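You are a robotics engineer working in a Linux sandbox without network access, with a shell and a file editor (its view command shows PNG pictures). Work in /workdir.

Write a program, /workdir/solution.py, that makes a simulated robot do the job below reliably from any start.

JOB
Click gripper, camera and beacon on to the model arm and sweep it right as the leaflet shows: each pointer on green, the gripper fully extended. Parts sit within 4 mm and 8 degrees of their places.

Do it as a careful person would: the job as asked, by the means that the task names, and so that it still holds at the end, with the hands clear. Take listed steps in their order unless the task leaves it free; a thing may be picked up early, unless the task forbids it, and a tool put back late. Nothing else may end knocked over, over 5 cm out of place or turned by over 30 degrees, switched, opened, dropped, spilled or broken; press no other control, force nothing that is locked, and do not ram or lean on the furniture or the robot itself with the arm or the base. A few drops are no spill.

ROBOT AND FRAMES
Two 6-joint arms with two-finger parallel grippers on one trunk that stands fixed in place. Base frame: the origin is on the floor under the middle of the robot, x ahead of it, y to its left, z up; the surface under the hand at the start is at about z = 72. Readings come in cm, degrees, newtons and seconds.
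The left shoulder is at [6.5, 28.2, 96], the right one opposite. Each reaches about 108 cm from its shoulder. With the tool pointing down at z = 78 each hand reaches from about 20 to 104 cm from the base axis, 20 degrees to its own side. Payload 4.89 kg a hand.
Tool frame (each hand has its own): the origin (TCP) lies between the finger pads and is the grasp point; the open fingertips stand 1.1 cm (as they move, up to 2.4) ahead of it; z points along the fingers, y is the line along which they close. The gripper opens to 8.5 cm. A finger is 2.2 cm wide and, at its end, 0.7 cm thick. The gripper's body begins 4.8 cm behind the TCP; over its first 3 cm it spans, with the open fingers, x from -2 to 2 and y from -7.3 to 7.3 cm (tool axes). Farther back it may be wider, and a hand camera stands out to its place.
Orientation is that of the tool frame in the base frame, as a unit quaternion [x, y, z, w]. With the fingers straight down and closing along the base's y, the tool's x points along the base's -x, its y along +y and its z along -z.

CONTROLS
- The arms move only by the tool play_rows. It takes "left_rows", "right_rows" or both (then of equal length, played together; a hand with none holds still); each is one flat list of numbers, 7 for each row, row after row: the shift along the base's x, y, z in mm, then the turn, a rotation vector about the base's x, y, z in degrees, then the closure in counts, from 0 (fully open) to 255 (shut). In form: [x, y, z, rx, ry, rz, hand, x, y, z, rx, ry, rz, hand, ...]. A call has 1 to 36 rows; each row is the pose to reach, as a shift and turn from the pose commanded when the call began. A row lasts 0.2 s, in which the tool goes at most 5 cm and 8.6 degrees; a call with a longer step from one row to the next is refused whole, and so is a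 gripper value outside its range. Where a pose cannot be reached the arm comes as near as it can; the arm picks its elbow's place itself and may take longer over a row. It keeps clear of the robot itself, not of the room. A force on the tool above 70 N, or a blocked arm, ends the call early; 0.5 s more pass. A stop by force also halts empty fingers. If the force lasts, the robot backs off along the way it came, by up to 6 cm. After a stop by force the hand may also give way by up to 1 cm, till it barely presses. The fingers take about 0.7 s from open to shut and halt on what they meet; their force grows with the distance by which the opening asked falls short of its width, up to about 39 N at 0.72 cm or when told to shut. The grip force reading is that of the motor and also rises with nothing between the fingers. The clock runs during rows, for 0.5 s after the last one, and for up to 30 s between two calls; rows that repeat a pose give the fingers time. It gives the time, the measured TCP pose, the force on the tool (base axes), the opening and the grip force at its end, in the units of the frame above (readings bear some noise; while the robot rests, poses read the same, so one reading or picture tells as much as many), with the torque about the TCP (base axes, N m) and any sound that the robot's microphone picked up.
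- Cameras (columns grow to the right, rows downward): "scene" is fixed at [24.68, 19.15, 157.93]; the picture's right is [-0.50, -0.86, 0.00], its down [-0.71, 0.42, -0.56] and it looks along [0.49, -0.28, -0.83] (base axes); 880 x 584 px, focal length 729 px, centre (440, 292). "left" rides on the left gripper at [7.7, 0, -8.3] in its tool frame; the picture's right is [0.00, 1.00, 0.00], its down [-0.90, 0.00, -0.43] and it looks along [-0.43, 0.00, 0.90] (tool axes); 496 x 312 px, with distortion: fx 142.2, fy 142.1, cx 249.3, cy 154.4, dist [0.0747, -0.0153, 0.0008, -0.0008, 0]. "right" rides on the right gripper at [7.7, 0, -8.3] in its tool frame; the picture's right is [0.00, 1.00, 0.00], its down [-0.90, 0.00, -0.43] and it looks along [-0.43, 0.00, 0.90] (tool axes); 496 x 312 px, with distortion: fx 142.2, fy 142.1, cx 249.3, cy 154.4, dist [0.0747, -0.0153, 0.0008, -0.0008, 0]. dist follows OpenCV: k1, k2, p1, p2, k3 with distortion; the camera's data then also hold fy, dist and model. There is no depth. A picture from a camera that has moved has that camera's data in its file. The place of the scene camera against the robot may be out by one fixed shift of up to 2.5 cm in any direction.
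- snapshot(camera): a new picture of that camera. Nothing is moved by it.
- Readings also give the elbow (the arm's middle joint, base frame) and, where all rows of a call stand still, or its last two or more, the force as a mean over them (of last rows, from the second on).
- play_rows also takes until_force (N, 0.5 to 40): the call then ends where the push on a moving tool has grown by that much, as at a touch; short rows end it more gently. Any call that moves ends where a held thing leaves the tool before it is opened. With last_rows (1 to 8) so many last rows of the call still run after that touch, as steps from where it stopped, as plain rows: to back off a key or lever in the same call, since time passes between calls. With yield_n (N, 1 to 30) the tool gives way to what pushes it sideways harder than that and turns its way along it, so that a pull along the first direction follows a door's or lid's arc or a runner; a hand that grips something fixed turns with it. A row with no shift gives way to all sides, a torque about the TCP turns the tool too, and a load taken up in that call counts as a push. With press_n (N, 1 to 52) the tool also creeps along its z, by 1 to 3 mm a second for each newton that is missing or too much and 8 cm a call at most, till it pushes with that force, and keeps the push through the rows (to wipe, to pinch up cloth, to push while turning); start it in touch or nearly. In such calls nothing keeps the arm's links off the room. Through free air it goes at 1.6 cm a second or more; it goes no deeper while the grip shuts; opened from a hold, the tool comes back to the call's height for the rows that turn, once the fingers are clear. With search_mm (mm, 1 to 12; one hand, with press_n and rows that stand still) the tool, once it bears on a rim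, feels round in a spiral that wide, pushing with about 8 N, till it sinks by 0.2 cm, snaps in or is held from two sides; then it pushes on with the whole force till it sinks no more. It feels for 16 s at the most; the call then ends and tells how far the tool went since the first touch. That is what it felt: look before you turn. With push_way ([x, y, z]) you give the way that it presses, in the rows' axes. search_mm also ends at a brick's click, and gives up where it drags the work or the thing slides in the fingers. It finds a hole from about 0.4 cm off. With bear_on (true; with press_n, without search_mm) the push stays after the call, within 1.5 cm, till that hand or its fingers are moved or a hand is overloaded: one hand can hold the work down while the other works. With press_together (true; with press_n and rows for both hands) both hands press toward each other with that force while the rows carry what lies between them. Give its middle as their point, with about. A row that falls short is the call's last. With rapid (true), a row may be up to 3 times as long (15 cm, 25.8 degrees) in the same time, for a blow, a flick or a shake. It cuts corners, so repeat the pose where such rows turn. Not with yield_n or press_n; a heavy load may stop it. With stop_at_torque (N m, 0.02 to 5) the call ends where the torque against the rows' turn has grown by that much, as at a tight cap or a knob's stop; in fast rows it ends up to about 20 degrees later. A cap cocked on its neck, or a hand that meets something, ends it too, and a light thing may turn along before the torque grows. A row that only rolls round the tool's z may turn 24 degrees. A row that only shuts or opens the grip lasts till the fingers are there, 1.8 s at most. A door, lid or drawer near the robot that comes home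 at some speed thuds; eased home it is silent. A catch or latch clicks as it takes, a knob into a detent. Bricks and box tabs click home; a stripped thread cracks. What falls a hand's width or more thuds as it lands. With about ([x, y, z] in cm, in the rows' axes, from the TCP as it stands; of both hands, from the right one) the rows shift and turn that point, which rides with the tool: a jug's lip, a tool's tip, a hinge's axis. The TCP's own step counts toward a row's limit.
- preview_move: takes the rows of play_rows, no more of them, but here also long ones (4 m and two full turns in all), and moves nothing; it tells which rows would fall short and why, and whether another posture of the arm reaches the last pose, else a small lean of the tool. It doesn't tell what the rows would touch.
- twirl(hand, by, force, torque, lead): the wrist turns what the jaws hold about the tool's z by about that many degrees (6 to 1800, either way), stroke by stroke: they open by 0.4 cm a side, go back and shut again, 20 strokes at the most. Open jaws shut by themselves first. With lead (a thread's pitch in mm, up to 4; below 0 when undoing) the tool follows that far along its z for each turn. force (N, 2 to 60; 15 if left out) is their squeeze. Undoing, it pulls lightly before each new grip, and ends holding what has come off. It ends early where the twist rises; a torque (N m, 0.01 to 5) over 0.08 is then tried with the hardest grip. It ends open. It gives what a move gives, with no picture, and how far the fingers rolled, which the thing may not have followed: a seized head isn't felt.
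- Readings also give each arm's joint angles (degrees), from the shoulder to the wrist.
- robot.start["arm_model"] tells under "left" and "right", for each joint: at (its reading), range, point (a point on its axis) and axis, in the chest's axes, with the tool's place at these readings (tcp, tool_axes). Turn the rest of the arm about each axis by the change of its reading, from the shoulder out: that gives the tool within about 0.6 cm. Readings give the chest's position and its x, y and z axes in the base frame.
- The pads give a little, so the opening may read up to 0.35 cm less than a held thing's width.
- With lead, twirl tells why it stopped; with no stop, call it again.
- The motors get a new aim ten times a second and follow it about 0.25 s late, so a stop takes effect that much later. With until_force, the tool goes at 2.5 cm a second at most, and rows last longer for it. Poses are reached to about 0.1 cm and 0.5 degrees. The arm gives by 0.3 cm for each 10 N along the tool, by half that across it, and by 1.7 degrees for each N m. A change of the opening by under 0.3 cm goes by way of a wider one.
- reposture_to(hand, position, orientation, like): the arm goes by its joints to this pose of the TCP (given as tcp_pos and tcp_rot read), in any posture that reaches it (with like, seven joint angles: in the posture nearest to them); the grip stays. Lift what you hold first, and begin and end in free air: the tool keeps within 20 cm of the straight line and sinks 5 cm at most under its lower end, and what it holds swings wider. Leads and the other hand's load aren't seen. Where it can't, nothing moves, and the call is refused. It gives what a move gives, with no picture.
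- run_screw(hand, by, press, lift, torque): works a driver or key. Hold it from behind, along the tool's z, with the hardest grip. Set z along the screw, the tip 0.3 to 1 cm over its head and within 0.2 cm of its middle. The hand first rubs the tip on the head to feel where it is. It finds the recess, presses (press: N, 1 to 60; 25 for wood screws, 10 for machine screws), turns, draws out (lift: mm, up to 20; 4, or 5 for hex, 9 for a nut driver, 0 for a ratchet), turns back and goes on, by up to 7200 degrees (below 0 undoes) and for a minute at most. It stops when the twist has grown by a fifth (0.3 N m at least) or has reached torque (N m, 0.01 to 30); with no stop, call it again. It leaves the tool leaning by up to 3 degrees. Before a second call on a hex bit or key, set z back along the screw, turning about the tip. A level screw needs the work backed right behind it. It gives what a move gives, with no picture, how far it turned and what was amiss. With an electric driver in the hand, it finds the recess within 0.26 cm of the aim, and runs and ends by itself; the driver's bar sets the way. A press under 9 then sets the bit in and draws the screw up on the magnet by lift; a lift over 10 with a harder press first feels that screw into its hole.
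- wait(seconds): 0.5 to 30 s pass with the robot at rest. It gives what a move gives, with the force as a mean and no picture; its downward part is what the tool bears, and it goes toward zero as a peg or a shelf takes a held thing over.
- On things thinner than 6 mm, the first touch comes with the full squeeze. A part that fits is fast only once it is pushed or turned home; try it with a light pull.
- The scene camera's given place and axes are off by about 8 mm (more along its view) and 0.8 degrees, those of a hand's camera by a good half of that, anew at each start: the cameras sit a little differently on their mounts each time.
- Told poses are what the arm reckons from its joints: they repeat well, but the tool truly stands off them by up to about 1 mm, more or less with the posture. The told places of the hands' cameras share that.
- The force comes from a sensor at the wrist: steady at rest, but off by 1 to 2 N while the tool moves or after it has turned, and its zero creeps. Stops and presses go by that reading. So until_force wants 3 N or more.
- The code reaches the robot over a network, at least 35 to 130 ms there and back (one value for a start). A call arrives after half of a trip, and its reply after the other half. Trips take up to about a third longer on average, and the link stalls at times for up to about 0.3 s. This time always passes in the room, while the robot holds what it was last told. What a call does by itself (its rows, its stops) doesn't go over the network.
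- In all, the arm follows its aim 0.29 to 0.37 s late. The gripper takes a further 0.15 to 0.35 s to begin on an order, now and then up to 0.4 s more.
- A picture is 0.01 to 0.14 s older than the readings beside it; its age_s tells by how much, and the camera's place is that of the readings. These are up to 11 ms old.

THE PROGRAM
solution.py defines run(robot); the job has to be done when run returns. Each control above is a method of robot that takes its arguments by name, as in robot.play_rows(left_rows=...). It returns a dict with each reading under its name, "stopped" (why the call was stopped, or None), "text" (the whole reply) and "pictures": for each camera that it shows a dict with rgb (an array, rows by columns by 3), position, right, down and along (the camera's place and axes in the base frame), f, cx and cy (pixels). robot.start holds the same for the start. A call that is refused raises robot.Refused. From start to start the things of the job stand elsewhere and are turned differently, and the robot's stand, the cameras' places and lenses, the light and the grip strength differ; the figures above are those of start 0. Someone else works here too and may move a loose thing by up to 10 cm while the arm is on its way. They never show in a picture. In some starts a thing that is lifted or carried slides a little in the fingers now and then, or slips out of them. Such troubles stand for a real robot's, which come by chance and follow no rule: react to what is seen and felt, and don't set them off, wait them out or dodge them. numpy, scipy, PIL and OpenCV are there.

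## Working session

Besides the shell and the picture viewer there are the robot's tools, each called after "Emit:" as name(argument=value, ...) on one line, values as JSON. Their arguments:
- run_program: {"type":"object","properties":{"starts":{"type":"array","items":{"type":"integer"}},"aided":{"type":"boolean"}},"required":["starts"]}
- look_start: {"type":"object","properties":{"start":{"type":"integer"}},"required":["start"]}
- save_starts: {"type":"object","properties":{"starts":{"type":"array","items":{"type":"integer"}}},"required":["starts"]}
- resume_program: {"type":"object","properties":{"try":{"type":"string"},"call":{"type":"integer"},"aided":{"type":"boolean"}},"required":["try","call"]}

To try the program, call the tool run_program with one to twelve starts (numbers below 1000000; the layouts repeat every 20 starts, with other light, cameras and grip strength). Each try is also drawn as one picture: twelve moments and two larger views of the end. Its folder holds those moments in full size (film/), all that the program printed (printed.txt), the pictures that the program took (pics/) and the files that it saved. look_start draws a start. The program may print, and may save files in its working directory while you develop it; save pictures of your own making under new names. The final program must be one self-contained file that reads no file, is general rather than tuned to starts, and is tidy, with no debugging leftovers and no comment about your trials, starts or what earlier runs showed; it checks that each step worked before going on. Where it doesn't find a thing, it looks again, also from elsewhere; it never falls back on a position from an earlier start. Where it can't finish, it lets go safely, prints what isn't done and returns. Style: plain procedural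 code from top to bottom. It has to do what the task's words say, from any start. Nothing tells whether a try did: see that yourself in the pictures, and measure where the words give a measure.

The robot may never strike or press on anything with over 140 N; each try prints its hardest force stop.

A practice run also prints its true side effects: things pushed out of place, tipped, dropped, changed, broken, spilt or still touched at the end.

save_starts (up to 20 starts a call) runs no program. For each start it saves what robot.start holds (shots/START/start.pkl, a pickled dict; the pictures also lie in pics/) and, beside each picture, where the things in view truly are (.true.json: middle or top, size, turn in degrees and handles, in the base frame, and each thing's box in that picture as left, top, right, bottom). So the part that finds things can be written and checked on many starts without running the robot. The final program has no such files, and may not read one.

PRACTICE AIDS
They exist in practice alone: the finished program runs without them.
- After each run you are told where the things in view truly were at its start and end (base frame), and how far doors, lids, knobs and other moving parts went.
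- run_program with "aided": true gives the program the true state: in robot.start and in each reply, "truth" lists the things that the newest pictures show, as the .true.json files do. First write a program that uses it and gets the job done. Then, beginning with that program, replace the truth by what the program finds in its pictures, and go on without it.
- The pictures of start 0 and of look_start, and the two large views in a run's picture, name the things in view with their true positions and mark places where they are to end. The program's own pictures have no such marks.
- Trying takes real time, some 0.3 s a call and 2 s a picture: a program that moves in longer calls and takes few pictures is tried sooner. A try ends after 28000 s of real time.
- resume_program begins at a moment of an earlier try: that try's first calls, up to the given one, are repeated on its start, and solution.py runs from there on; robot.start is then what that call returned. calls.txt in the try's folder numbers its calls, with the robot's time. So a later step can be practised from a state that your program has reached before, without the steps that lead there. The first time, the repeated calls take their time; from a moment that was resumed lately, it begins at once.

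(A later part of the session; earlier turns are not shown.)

View /workdir/w/all0.png

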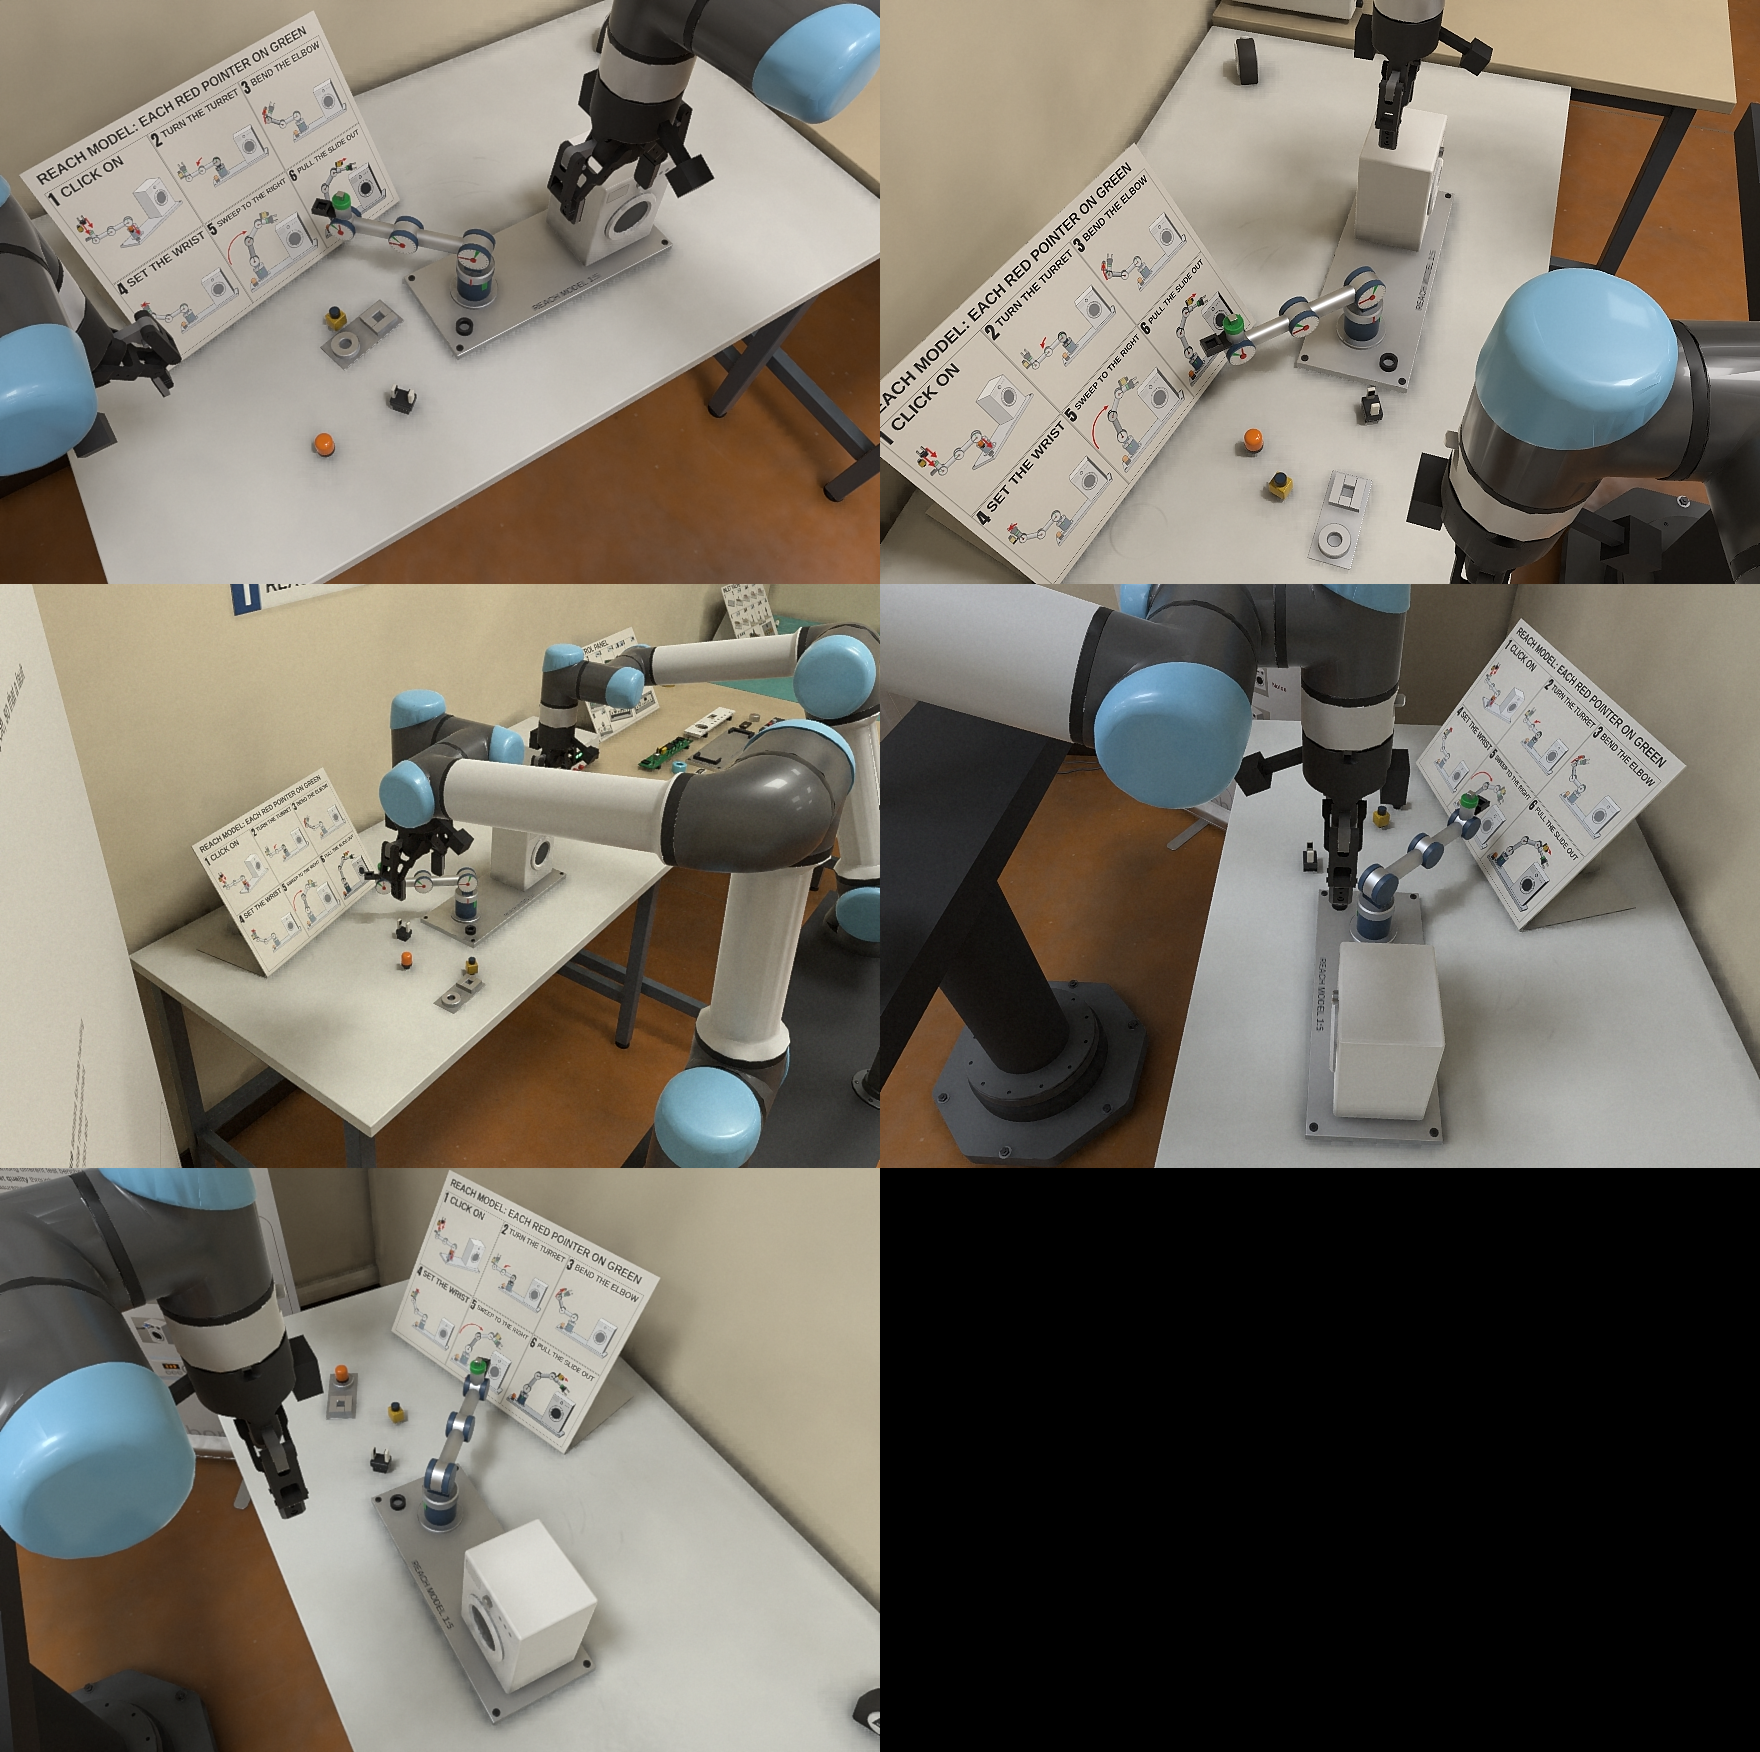

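View /workdir/w/all1.png

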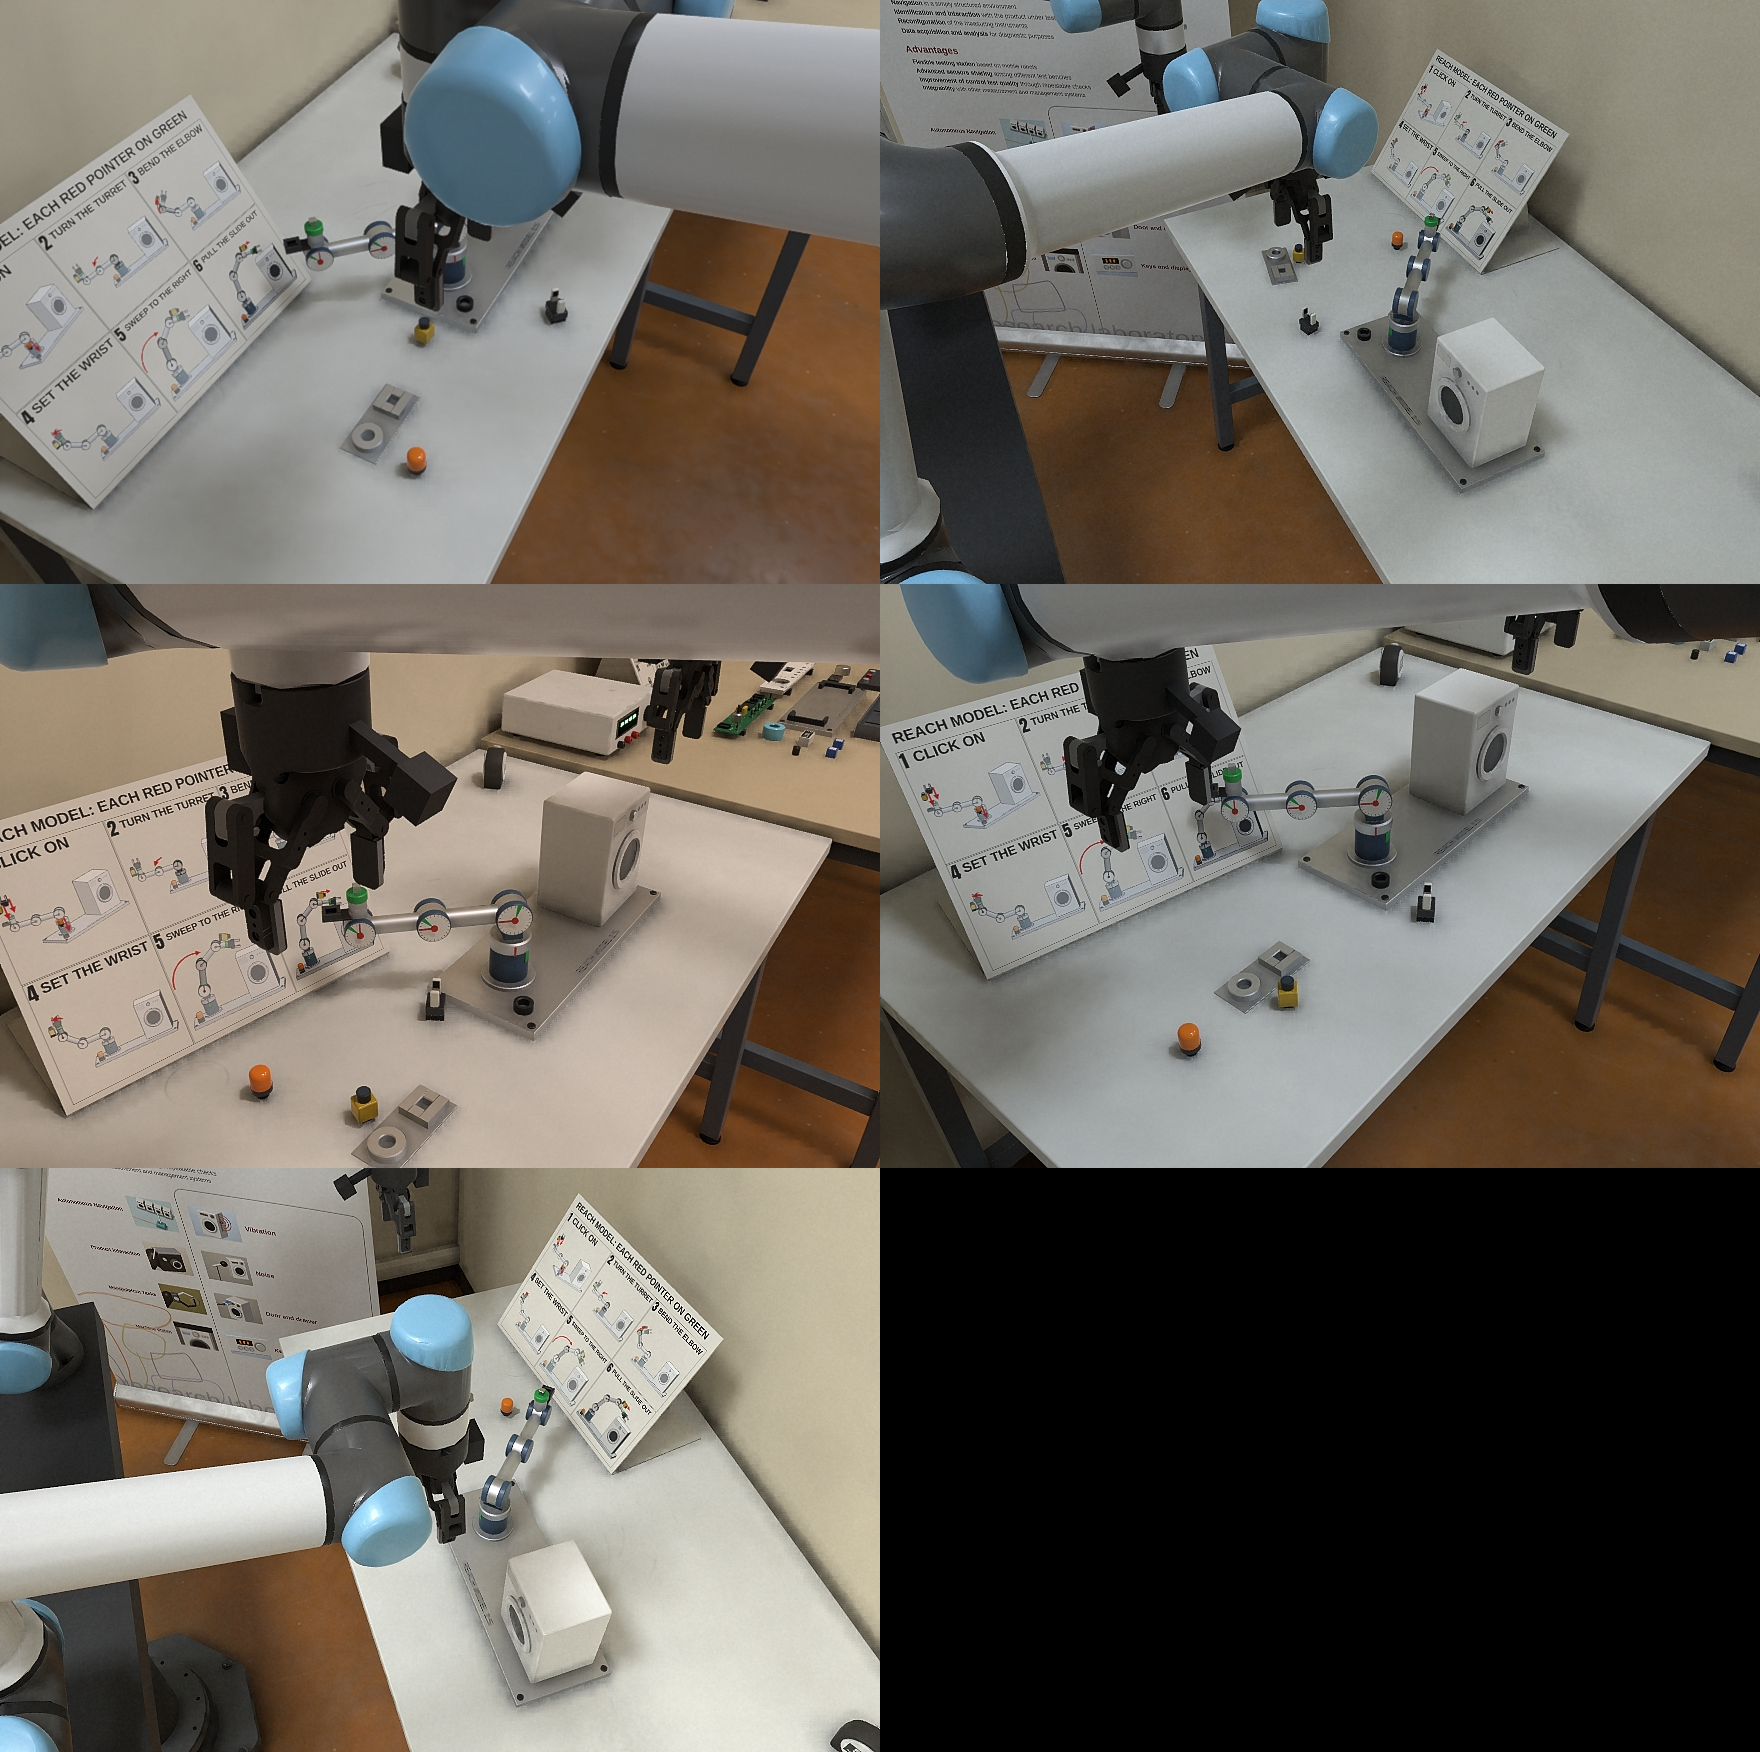

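```bash
cd /workdir; cat > w/tr.py <<'E'
import json,pickle,numpy as np
def truth(s):
    T={}
    for c in ['scene','left','right']:
        for t in json.load(open(f'/workdir/shots/{s}/pics/000_{c}.true.json'))['things']: T[t['name']]=t
    return T
if __name__=='__main__':
  names=set()
  for s in range(20):
    T=truth(s); names|=set(T)
    p=np.array(T['turret']['pivot'][:2])
    o=f"{s:2d} T{p} ax{T['upper arm']['axis'][:2]} "
    for n,k in [('beacon','B'),('model gripper','G'),('model camera','C'),('parts block','P'),('arm leaflet','L')]:
        if n in T: o+=f"{k}({T[n]['centre'][0]-p[0]:5.1f},{T[n]['centre'][1]-p[1]:5.1f},{T[n]['foot_top_z'][0]},{T[n]['yaw']:4.0f}) "
    print(o)
  print(names)
  for s in range(20):
    st=pickle.load(open(f'/workdir/shots/{s}/start.pkl','rb'))
    print(s,[ (st['pictures'][c]['f'],st['pictures'][c]['rgb'].shape[:2],st['pictures'][c]['cx'],st['pictures'][c]['cy'],st['pictures'][c].get('dist')) for c in ['left']],st['pictures']['right']['f'],st['pictures']['scene']['rgb'].shape[:2], np.round(st['pictures']['left']['position']-np.array(st['left_tcp_pos']),2),np.round(st['pictures']['left']['along'],2),st['left_tcp_rot'])
E
python3 w/tr.py
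```

```text
 0 T[ 72.5 -13.7] ax[0.71, -0.71] B(-10.8, 28.0,72.0, -30) G(-10.0, 16.8,72.0, -49) C(  5.1, 18.9,72.0, 107) P(  2.1, 16.6,72.0, -75) L( 24.4, 23.5,72.0, -75) 
 1 T[67.5  1.3] ax[0.71, -0.71] B(  8.6, 20.3,72.0,  85) G( -4.2, 11.6,72.0,  27) C(  3.7, 24.7,72.0, -16) P( -4.0, 26.0,72.0, -90) 
 2 T[77.5 -3.7] ax[0.71, -0.71] B( -1.4, 21.4,72.0,-165) G(  5.9, 14.1,72.0,  97) C(-12.7, 14.3,72.0,  53) P(-14.8, 20.8,72.0, -87) 
 3 T[ 72.5 -13.7] ax[0.71, -0.71] B(  4.8, 28.9,72.0,-132) G( -9.6, 13.4,72.0,   5) C(  1.8, 23.9,72.0,-150) P( -4.0, 26.0,72.0, -90) L( 24.1, 24.4,72.0, -73) 
 4 T[ 72.5 -13.7] ax[0.71, -0.71] B( -2.2, 33.3,72.2,-115) G( -3.8, 13.0,72.0,  49) C(  2.5, 21.1,72.0, -88) P( -3.5, 30.6,72.0,-115) 
 5 T[77.5 -3.7] ax[0.71, -0.71] B(-11.2, 30.0,72.0,  91) G(-16.4, -0.3,72.0,  44) C( -2.3, 11.6,72.0, -95) P( -4.0, 26.0,72.0, -90) 
 6 T[77.5 -3.7] ax[0.71, -0.71] B( 14.3, 25.3,72.0,  26) G(-12.0, 11.5,72.0,-165) C( -5.0, 30.1,72.0, 145) P( -9.0, 30.5,72.0,-103) 
 7 T[ 67.5 -18.7] ax[0.71, -0.71] B( 11.1, 31.0,72.0, 128) G(  3.8, 10.1,72.0,-149) C(  0.3, 27.2,72.0,  66) P( -4.0, 26.0,72.0, -90) 
 8 T[72.5 -8.7] ax[0.71, -0.71] B( -5.9, 38.9,72.0, 115) G(-12.4,  5.2,72.0,-148) C( -9.2, 27.4,72.0,  44) P( -4.0, 26.0,72.0, -90) L( 25.0, 24.3,72.0,-102) 
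 9 T[ 72.5 -13.7] ax[0.71, -0.71] B( 11.6, 22.5,72.0,  59) G( -9.7, 15.4,72.0, -14) C(  2.6, 21.4,72.0, 153) P( -4.0, 26.0,72.0, -90) L( 30.7, 25.3,72.0, -84) 
10 T[77.5 -3.7] ax[0.71, -0.71] B( -8.5, 34.7,72.0,  -3) G( -2.1, 11.4,72.0,-113) C(  3.2, 18.7,72.0, 124) P( -4.0, 26.0,72.0, -90) L( 30.1, 26.7,72.0, -80) 
11 T[ 72.5 -18.7] ax[0.71, -0.71] B(  3.7, 38.4,72.0,-144) G(-16.5,  2.7,72.0,  -1) C( -5.1, 17.2,72.0, 104) P( -2.9, 23.6,72.0, -82) 
12 T[72.5  1.3] ax[0.71, -0.71] B(-12.2, 29.9,72.0, 144) G(-16.0, 17.9,72.0,-156) C(-11.2, 22.8,72.0,-157) P( -4.0, 26.0,72.0, -90) Traceback (most recent call last):
  File "/workdir/w/tr.py", line 12, in <module>
    o=f"{s:2d} T{p} ax{T['upper arm']['axis'][:2]} "
                       ~^^^^^^^^^^^^^
KeyError: 'upper arm'
```

View /workdir/w/all2.png

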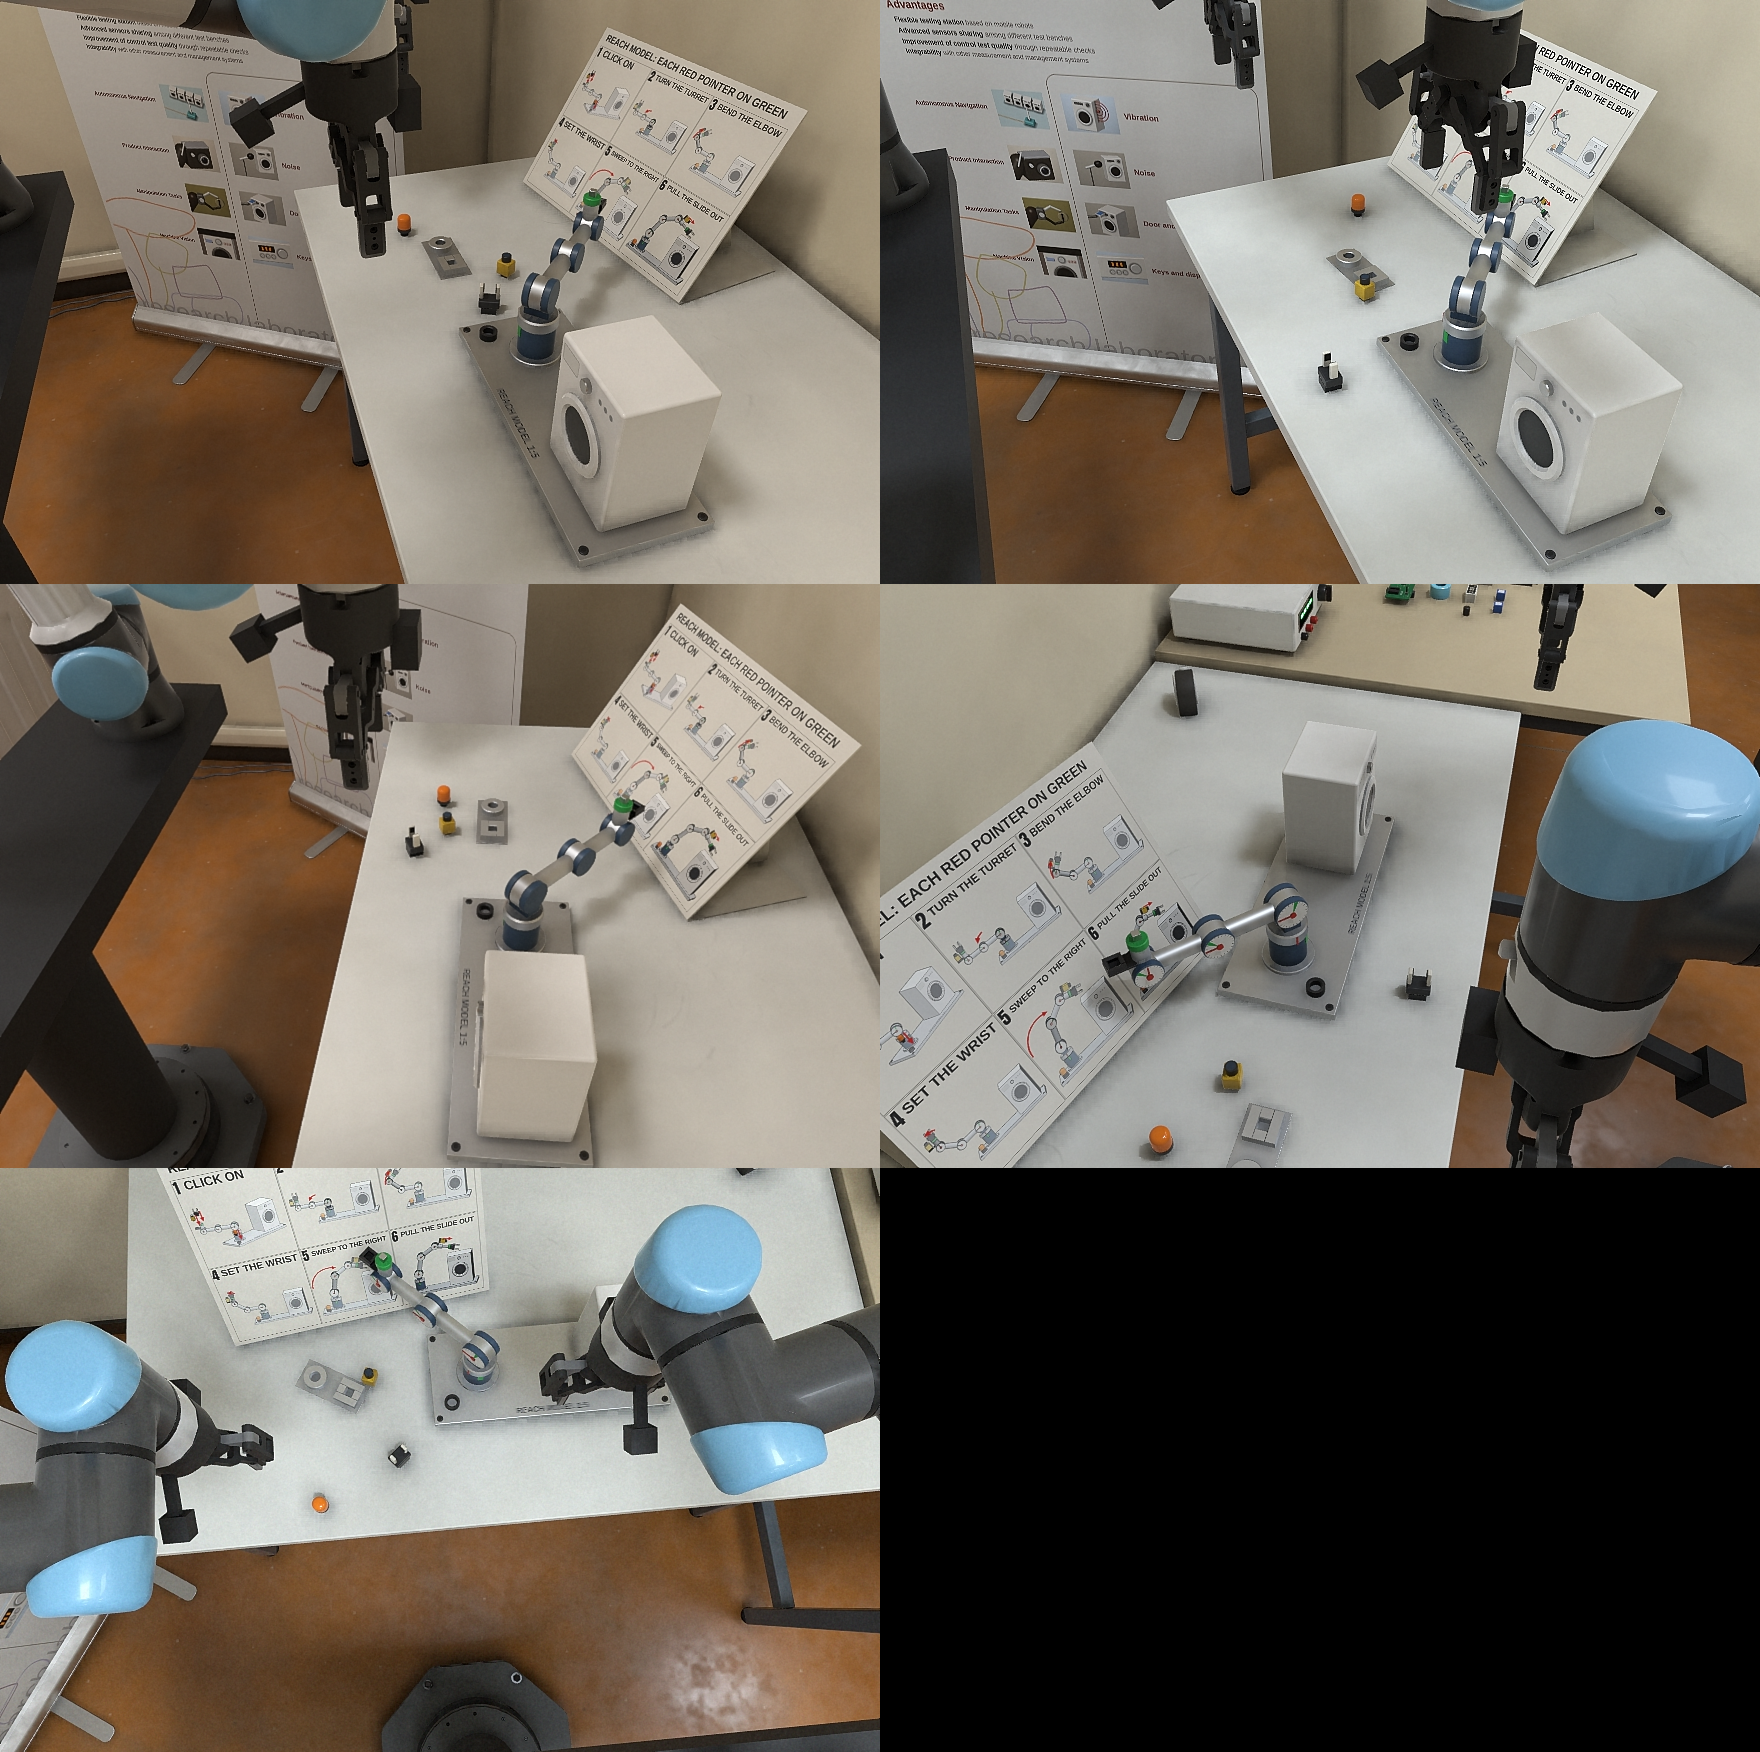

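View /workdir/w/all3.png

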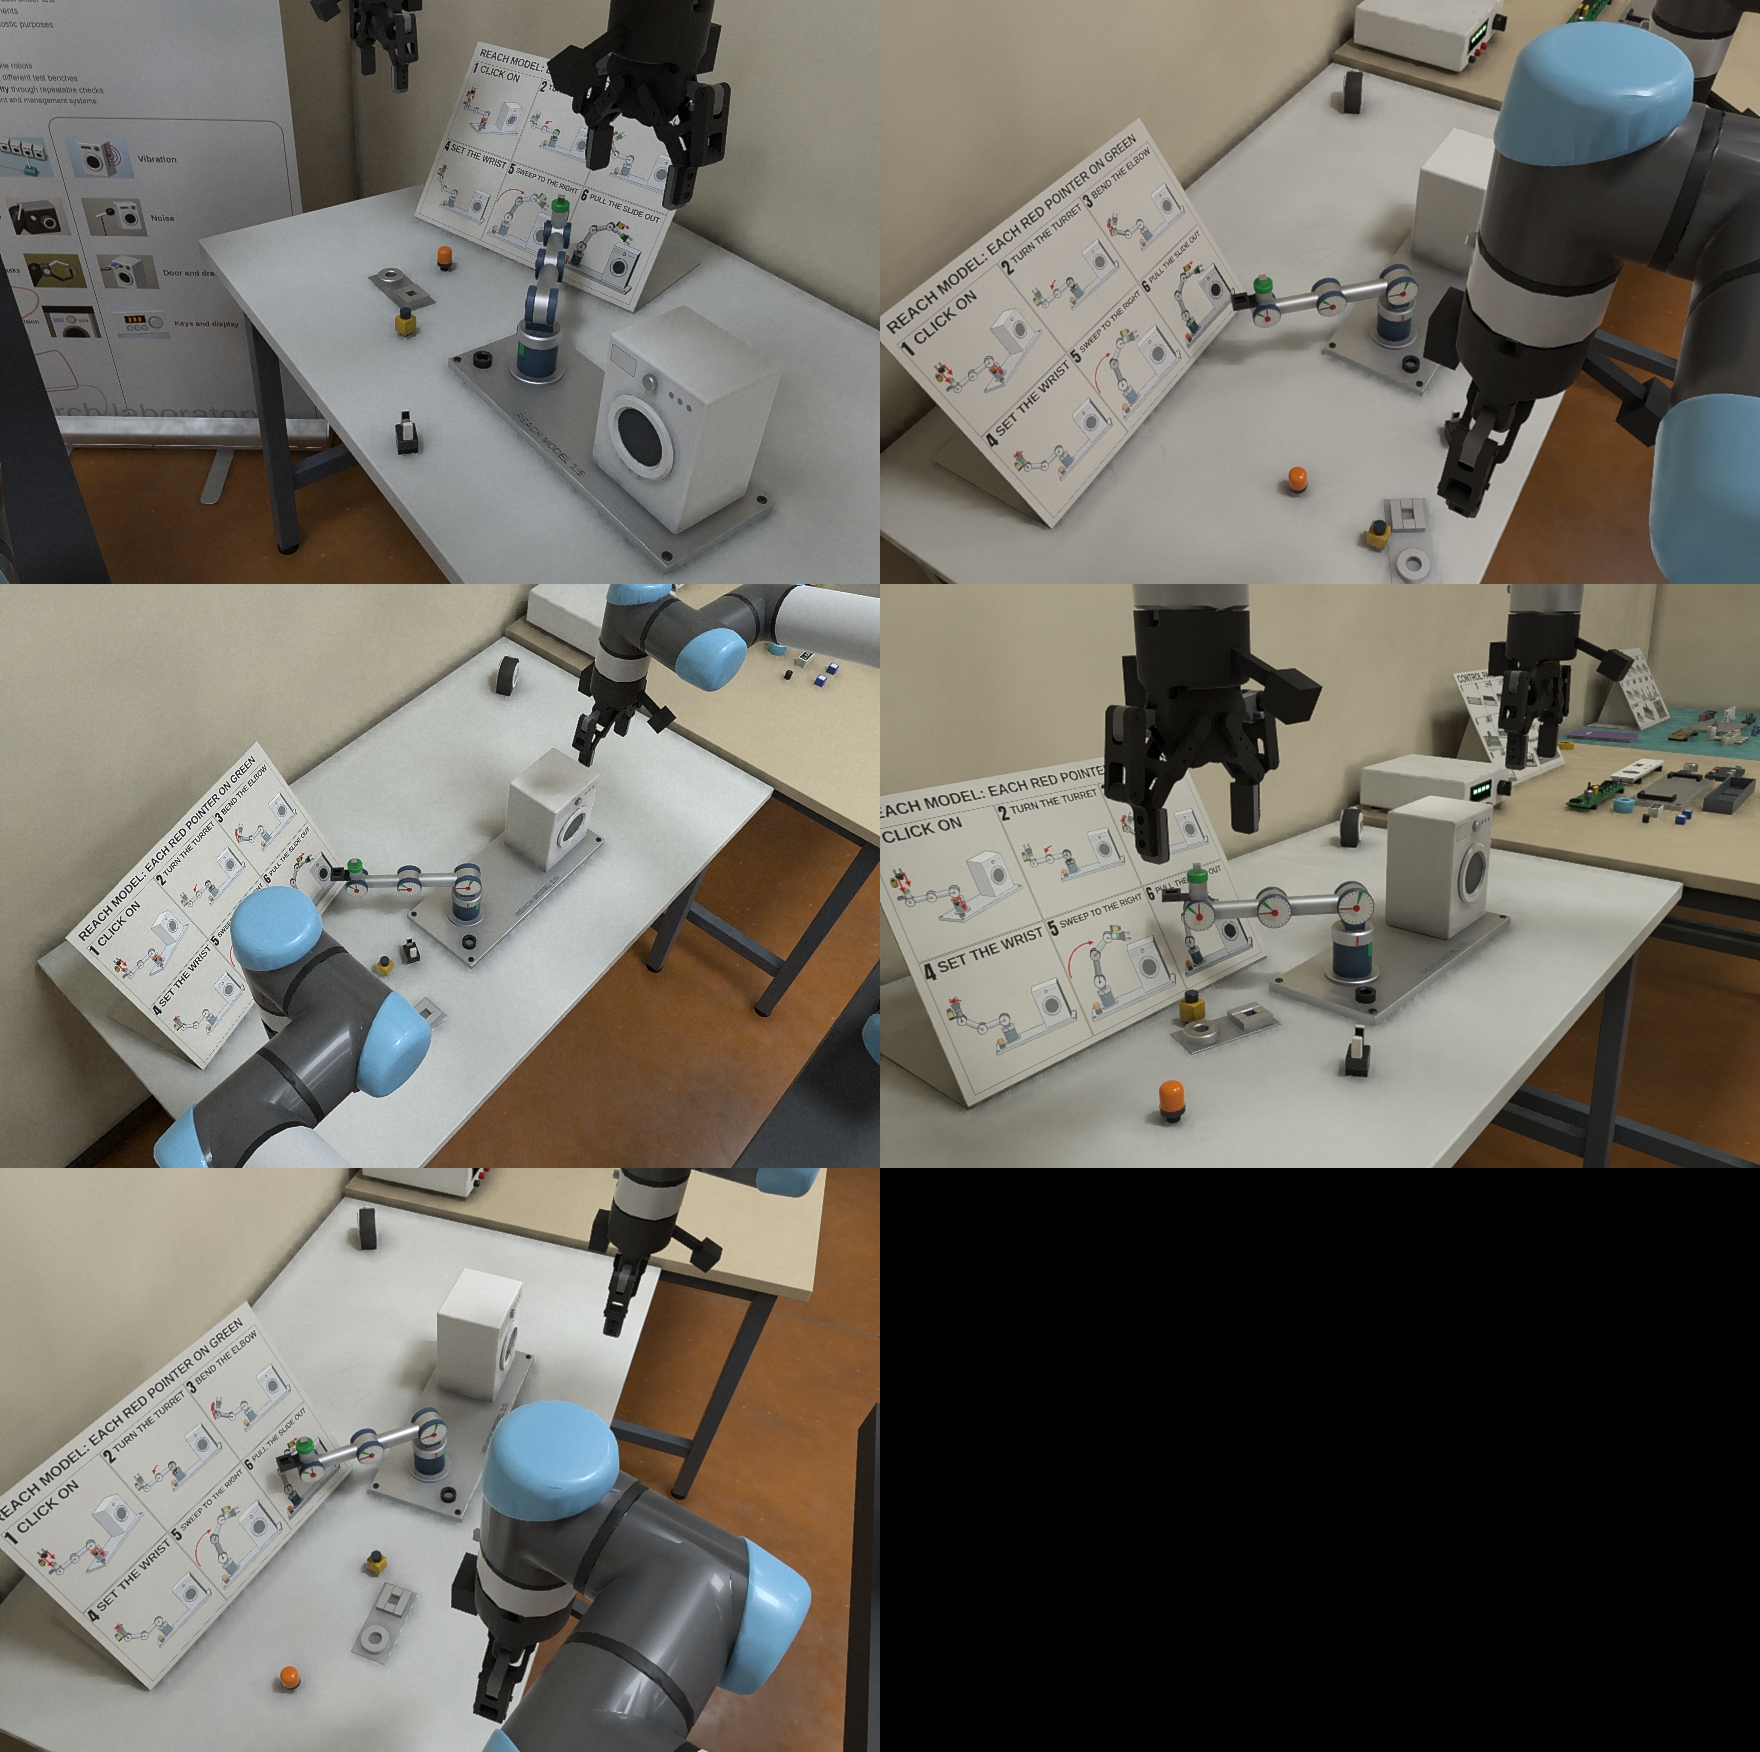

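```bash
cd /workdir; sed -i "s/ ax{T\['upper arm'\]\['axis'\]\[:2\]}//" w/tr.py; python3 w/tr.py | tail -28
```

```text
13 T[77.5  1.3] B(  5.6, 27.9,72.0, -36) G(-16.9,  0.9,72.0,  97) C(  1.0, 18.6,72.0, -79) P( -4.0, 26.0,72.0, -90) 
14 T[72.5 -3.7] B(-19.0, 25.6,72.0,  48) G(-12.6, 13.3,72.0,-139) C(  0.5, 16.9,72.0, -20) P(  0.1, 23.0,72.0,-121) 
15 T[ 67.5 -13.7] B(  4.5, 27.7,72.0, -20) G(-19.6, -2.4,72.0, 157) C( -8.9, 16.2,72.0,  13) P( -4.0, 26.0,72.0, -90) L( 23.9, 26.7,72.0, -75) 
16 T[77.5 -3.7] B( -1.0, 27.4,72.0,-138) G(-14.3, 11.3,72.0,  41) C(-12.3, 28.6,72.0,-174) P(-15.4, 26.9,72.0, -58) 
17 T[ 72.5 -13.7] B( -1.8, 29.6,71.6, -42) G(  0.9, 12.5,72.0,-118) C(  2.1, 17.4,72.0,  99) P( -8.3, 21.8,72.0, -91) 
18 T[72.5 -3.7] B( -2.2, 32.3,72.0,  47) G(-11.2, 15.9,72.0,-154) C(  8.7, 18.5,72.0,   3) P(  4.8, 17.5,72.0,-109) L( 22.9, 21.1,72.0, -91) 
19 T[ 77.5 -23.7] B(  3.4, 38.0,72.0, 143) G(-18.2,  6.9,72.0,  69) C(  0.3, 18.9,72.0, 165) P( -4.0, 26.0,72.0, -90) 
{'parts block', 'model camera', 'forearm', 'arm leaflet', 'wrist', 'upper arm', 'beacon', 'model gripper', 'turret', 'slide'}
0 [(142.2, (312, 496), 249.3, 154.4, array([ 0.0747, -0.0153,  0.0008, -0.0008,  0.    ]))] 142.2 (584, 880) [-7.7   0.02  8.31] [ 0.43 -0.   -0.9 ] [0.0, 1.0, 0.0, 0.0]
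1 [(142.2, (312, 496), 249.3, 154.4, array([ 0.0747, -0.0153,  0.0008, -0.0008,  0.    ]))] 142.2 (584, 880) [-7.66  0.02  8.31] [ 0.43  0.   -0.9 ] [0.0, 1.0, 0.0, -0.001]
2 [(142.2, (312, 496), 249.3, 154.4, array([ 0.0747, -0.0153,  0.0008, -0.0008,  0.    ]))] 142.2 (584, 880) [-7.72  0.04  8.3 ] [ 0.43 -0.   -0.9 ] [0.0, 1.0, 0.0, 0.001]
3 [(142.2, (312, 496), 249.3, 154.4, array([ 0.0747, -0.0153,  0.0008, -0.0008,  0.    ]))] 142.2 (584, 880) [-7.71 -0.04  8.33] [ 0.43  0.   -0.9 ] [0.0, 1.0, 0.001, 0.0]
4 [(142.2, (312, 496), 249.3, 154.4, array([ 0.0747, -0.0153,  0.0008, -0.0008,  0.    ]))] 142.2 (584, 880) [-7.65 -0.01  8.31] [ 0.43  0.   -0.9 ] [-0.001, 1.0, -0.001, 0.0]
5 [(142.2, (312, 496), 249.3, 154.4, array([ 0.0747, -0.0153,  0.0008, -0.0008,  0.    ]))] 142.2 (584, 880) [-7.7  -0.02  8.29] [ 0.43 -0.   -0.9 ] [0.001, 1.0, -0.001, 0.001]
6 [(142.2, (312, 496), 249.3, 154.4, array([ 0.0747, -0.0153,  0.0008, -0.0008,  0.    ]))] 142.2 (584, 880) [-7.67 -0.03  8.3 ] [ 0.43 -0.   -0.9 ] [0.0, 1.0, 0.0, 0.0]
7 [(142.2, (312, 496), 249.3, 154.4, array([ 0.0747, -0.0153,  0.0008, -0.0008,  0.    ]))] 142.2 (584, 880) [-7.7  -0.02  8.3 ] [ 0.43  0.   -0.9 ] [0.0, 1.0, 0.0, 0.001]
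8 [(142.2, (312, 496), 249.3, 154.4, array([ 0.0747, -0.0153,  0.0008, -0.0008,  0.    ]))] 142.2 (584, 880) [-7.76 -0.01  8.31] [ 0.43 -0.   -0.9 ] [0.0, 1.0, 0.0, 0.0]
9 [(142.2, (312, 496), 249.3, 154.4, array([ 0.0747, -0.0153,  0.0008, -0.0008,  0.    ]))] 142.2 (584, 880) [-7.65 -0.01  8.33] [ 0.43 -0.   -0.9 ] [0.0, 1.0, 0.0, 0.0]
10 [(142.2, (312, 496), 249.3, 154.4, array([ 0.0747, -0.0153,  0.0008, -0.0008,  0.    ]))] 142.2 (584, 880) [-7.73 -0.02  8.32] [ 0.43 -0.   -0.9 ] [0.0, 1.0, 0.0, 0.0]
11 [(142.2, (312, 496), 249.3, 154.4, array([ 0.0747, -0.0153,  0.0008, -0.0008,  0.    ]))] 142.2 (584, 880) [-7.7  -0.04  8.31] [ 0.43  0.   -0.9 ] [0.0, 1.0, 0.0, 0.0]
12 [(142.2, (312, 496), 249.3, 154.4, array([ 0.0747, -0.0153,  0.0008, -0.0008,  0.    ]))] 142.2 (584, 880) [-7.72  0.    8.34] [ 0.43 -0.   -0.9 ] [0.0, 1.0, 0.0, 0.0]
13 [(142.2, (312, 496), 249.3, 154.4, array([ 0.0747, -0.0153,  0.0008, -0.0008,  0.    ]))] 142.2 (584, 880) [-7.63 -0.03  8.31] [ 0.43  0.   -0.9 ] [0.0, 1.0, 0.0, -0.001]
14 [(142.2, (312, 496), 249.3, 154.4, array([ 0.0747, -0.0153,  0.0008, -0.0008,  0.    ]))] 142.2 (584, 880) [-7.65 -0.03  8.32] [ 0.43 -0.   -0.9 ] [0.0, 1.0, 0.0, 0.0]
15 [(142.2, (312, 496), 249.3, 154.4, array([ 0.0747, -0.0153,  0.0008, -0.0008,  0.    ]))] 142.2 (584, 880) [-7.63  0.03  8.33] [ 0.43 -0.   -0.9 ] [0.0, 1.0, 0.0, -0.001]
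16 [(142.2, (312, 496), 249.3, 154.4, array([ 0.0747, -0.0153,  0.0008, -0.0008,  0.    ]))] 142.2 (584, 880) [-7.71 -0.02  8.29] [ 0.43  0.   -0.9 ] [0.0, 1.0, 0.0, 0.0]
17 [(142.2, (312, 496), 249.3, 154.4, array([ 0.0747, -0.0153,  0.0008, -0.0008,  0.    ]))] 142.2 (584, 880) [-7.69 -0.01  8.33] [ 0.43 -0.   -0.9 ] [0.0, 1.0, 0.0, 0.0]
18 [(142.2, (312, 496), 249.3, 154.4, array([ 0.0747, -0.0153,  0.0008, -0.0008,  0.    ]))] 142.2 (584, 880) [-7.67 -0.01  8.3 ] [ 0.43  0.   -0.9 ] [0.0, 1.0, 0.0, 0.0]
19 [(142.2, (312, 496), 249.3, 154.4, array([ 0.0747, -0.0153,  0.0008, -0.0008,  0.    ]))] 142.2 (584, 880) [-7.7   0.05  8.35] [ 0.43  0.   -0.9 ] [0.0, 1.0, 0.0, 0.0]
```

```bash
cd /workdir; python3 -c "
from PIL import Image
im=Image.open('shots/7/pics/000_scene.png')
im.crop((300,270,580,470)).resize((1680,1200),Image.LANCZOS).save('w/a.png')
W=Image.new('RGB',(496*3,312*4))
for i,s in enumerate([0,1,2,3,4,5,6,7,8,9,10,11]):
    W.paste(Image.open(f'shots/{s}/pics/000_left.png'),((i%3)*496,(i//3)*312))
W.save('w/b.png')
"
```

```text
(no output)
```

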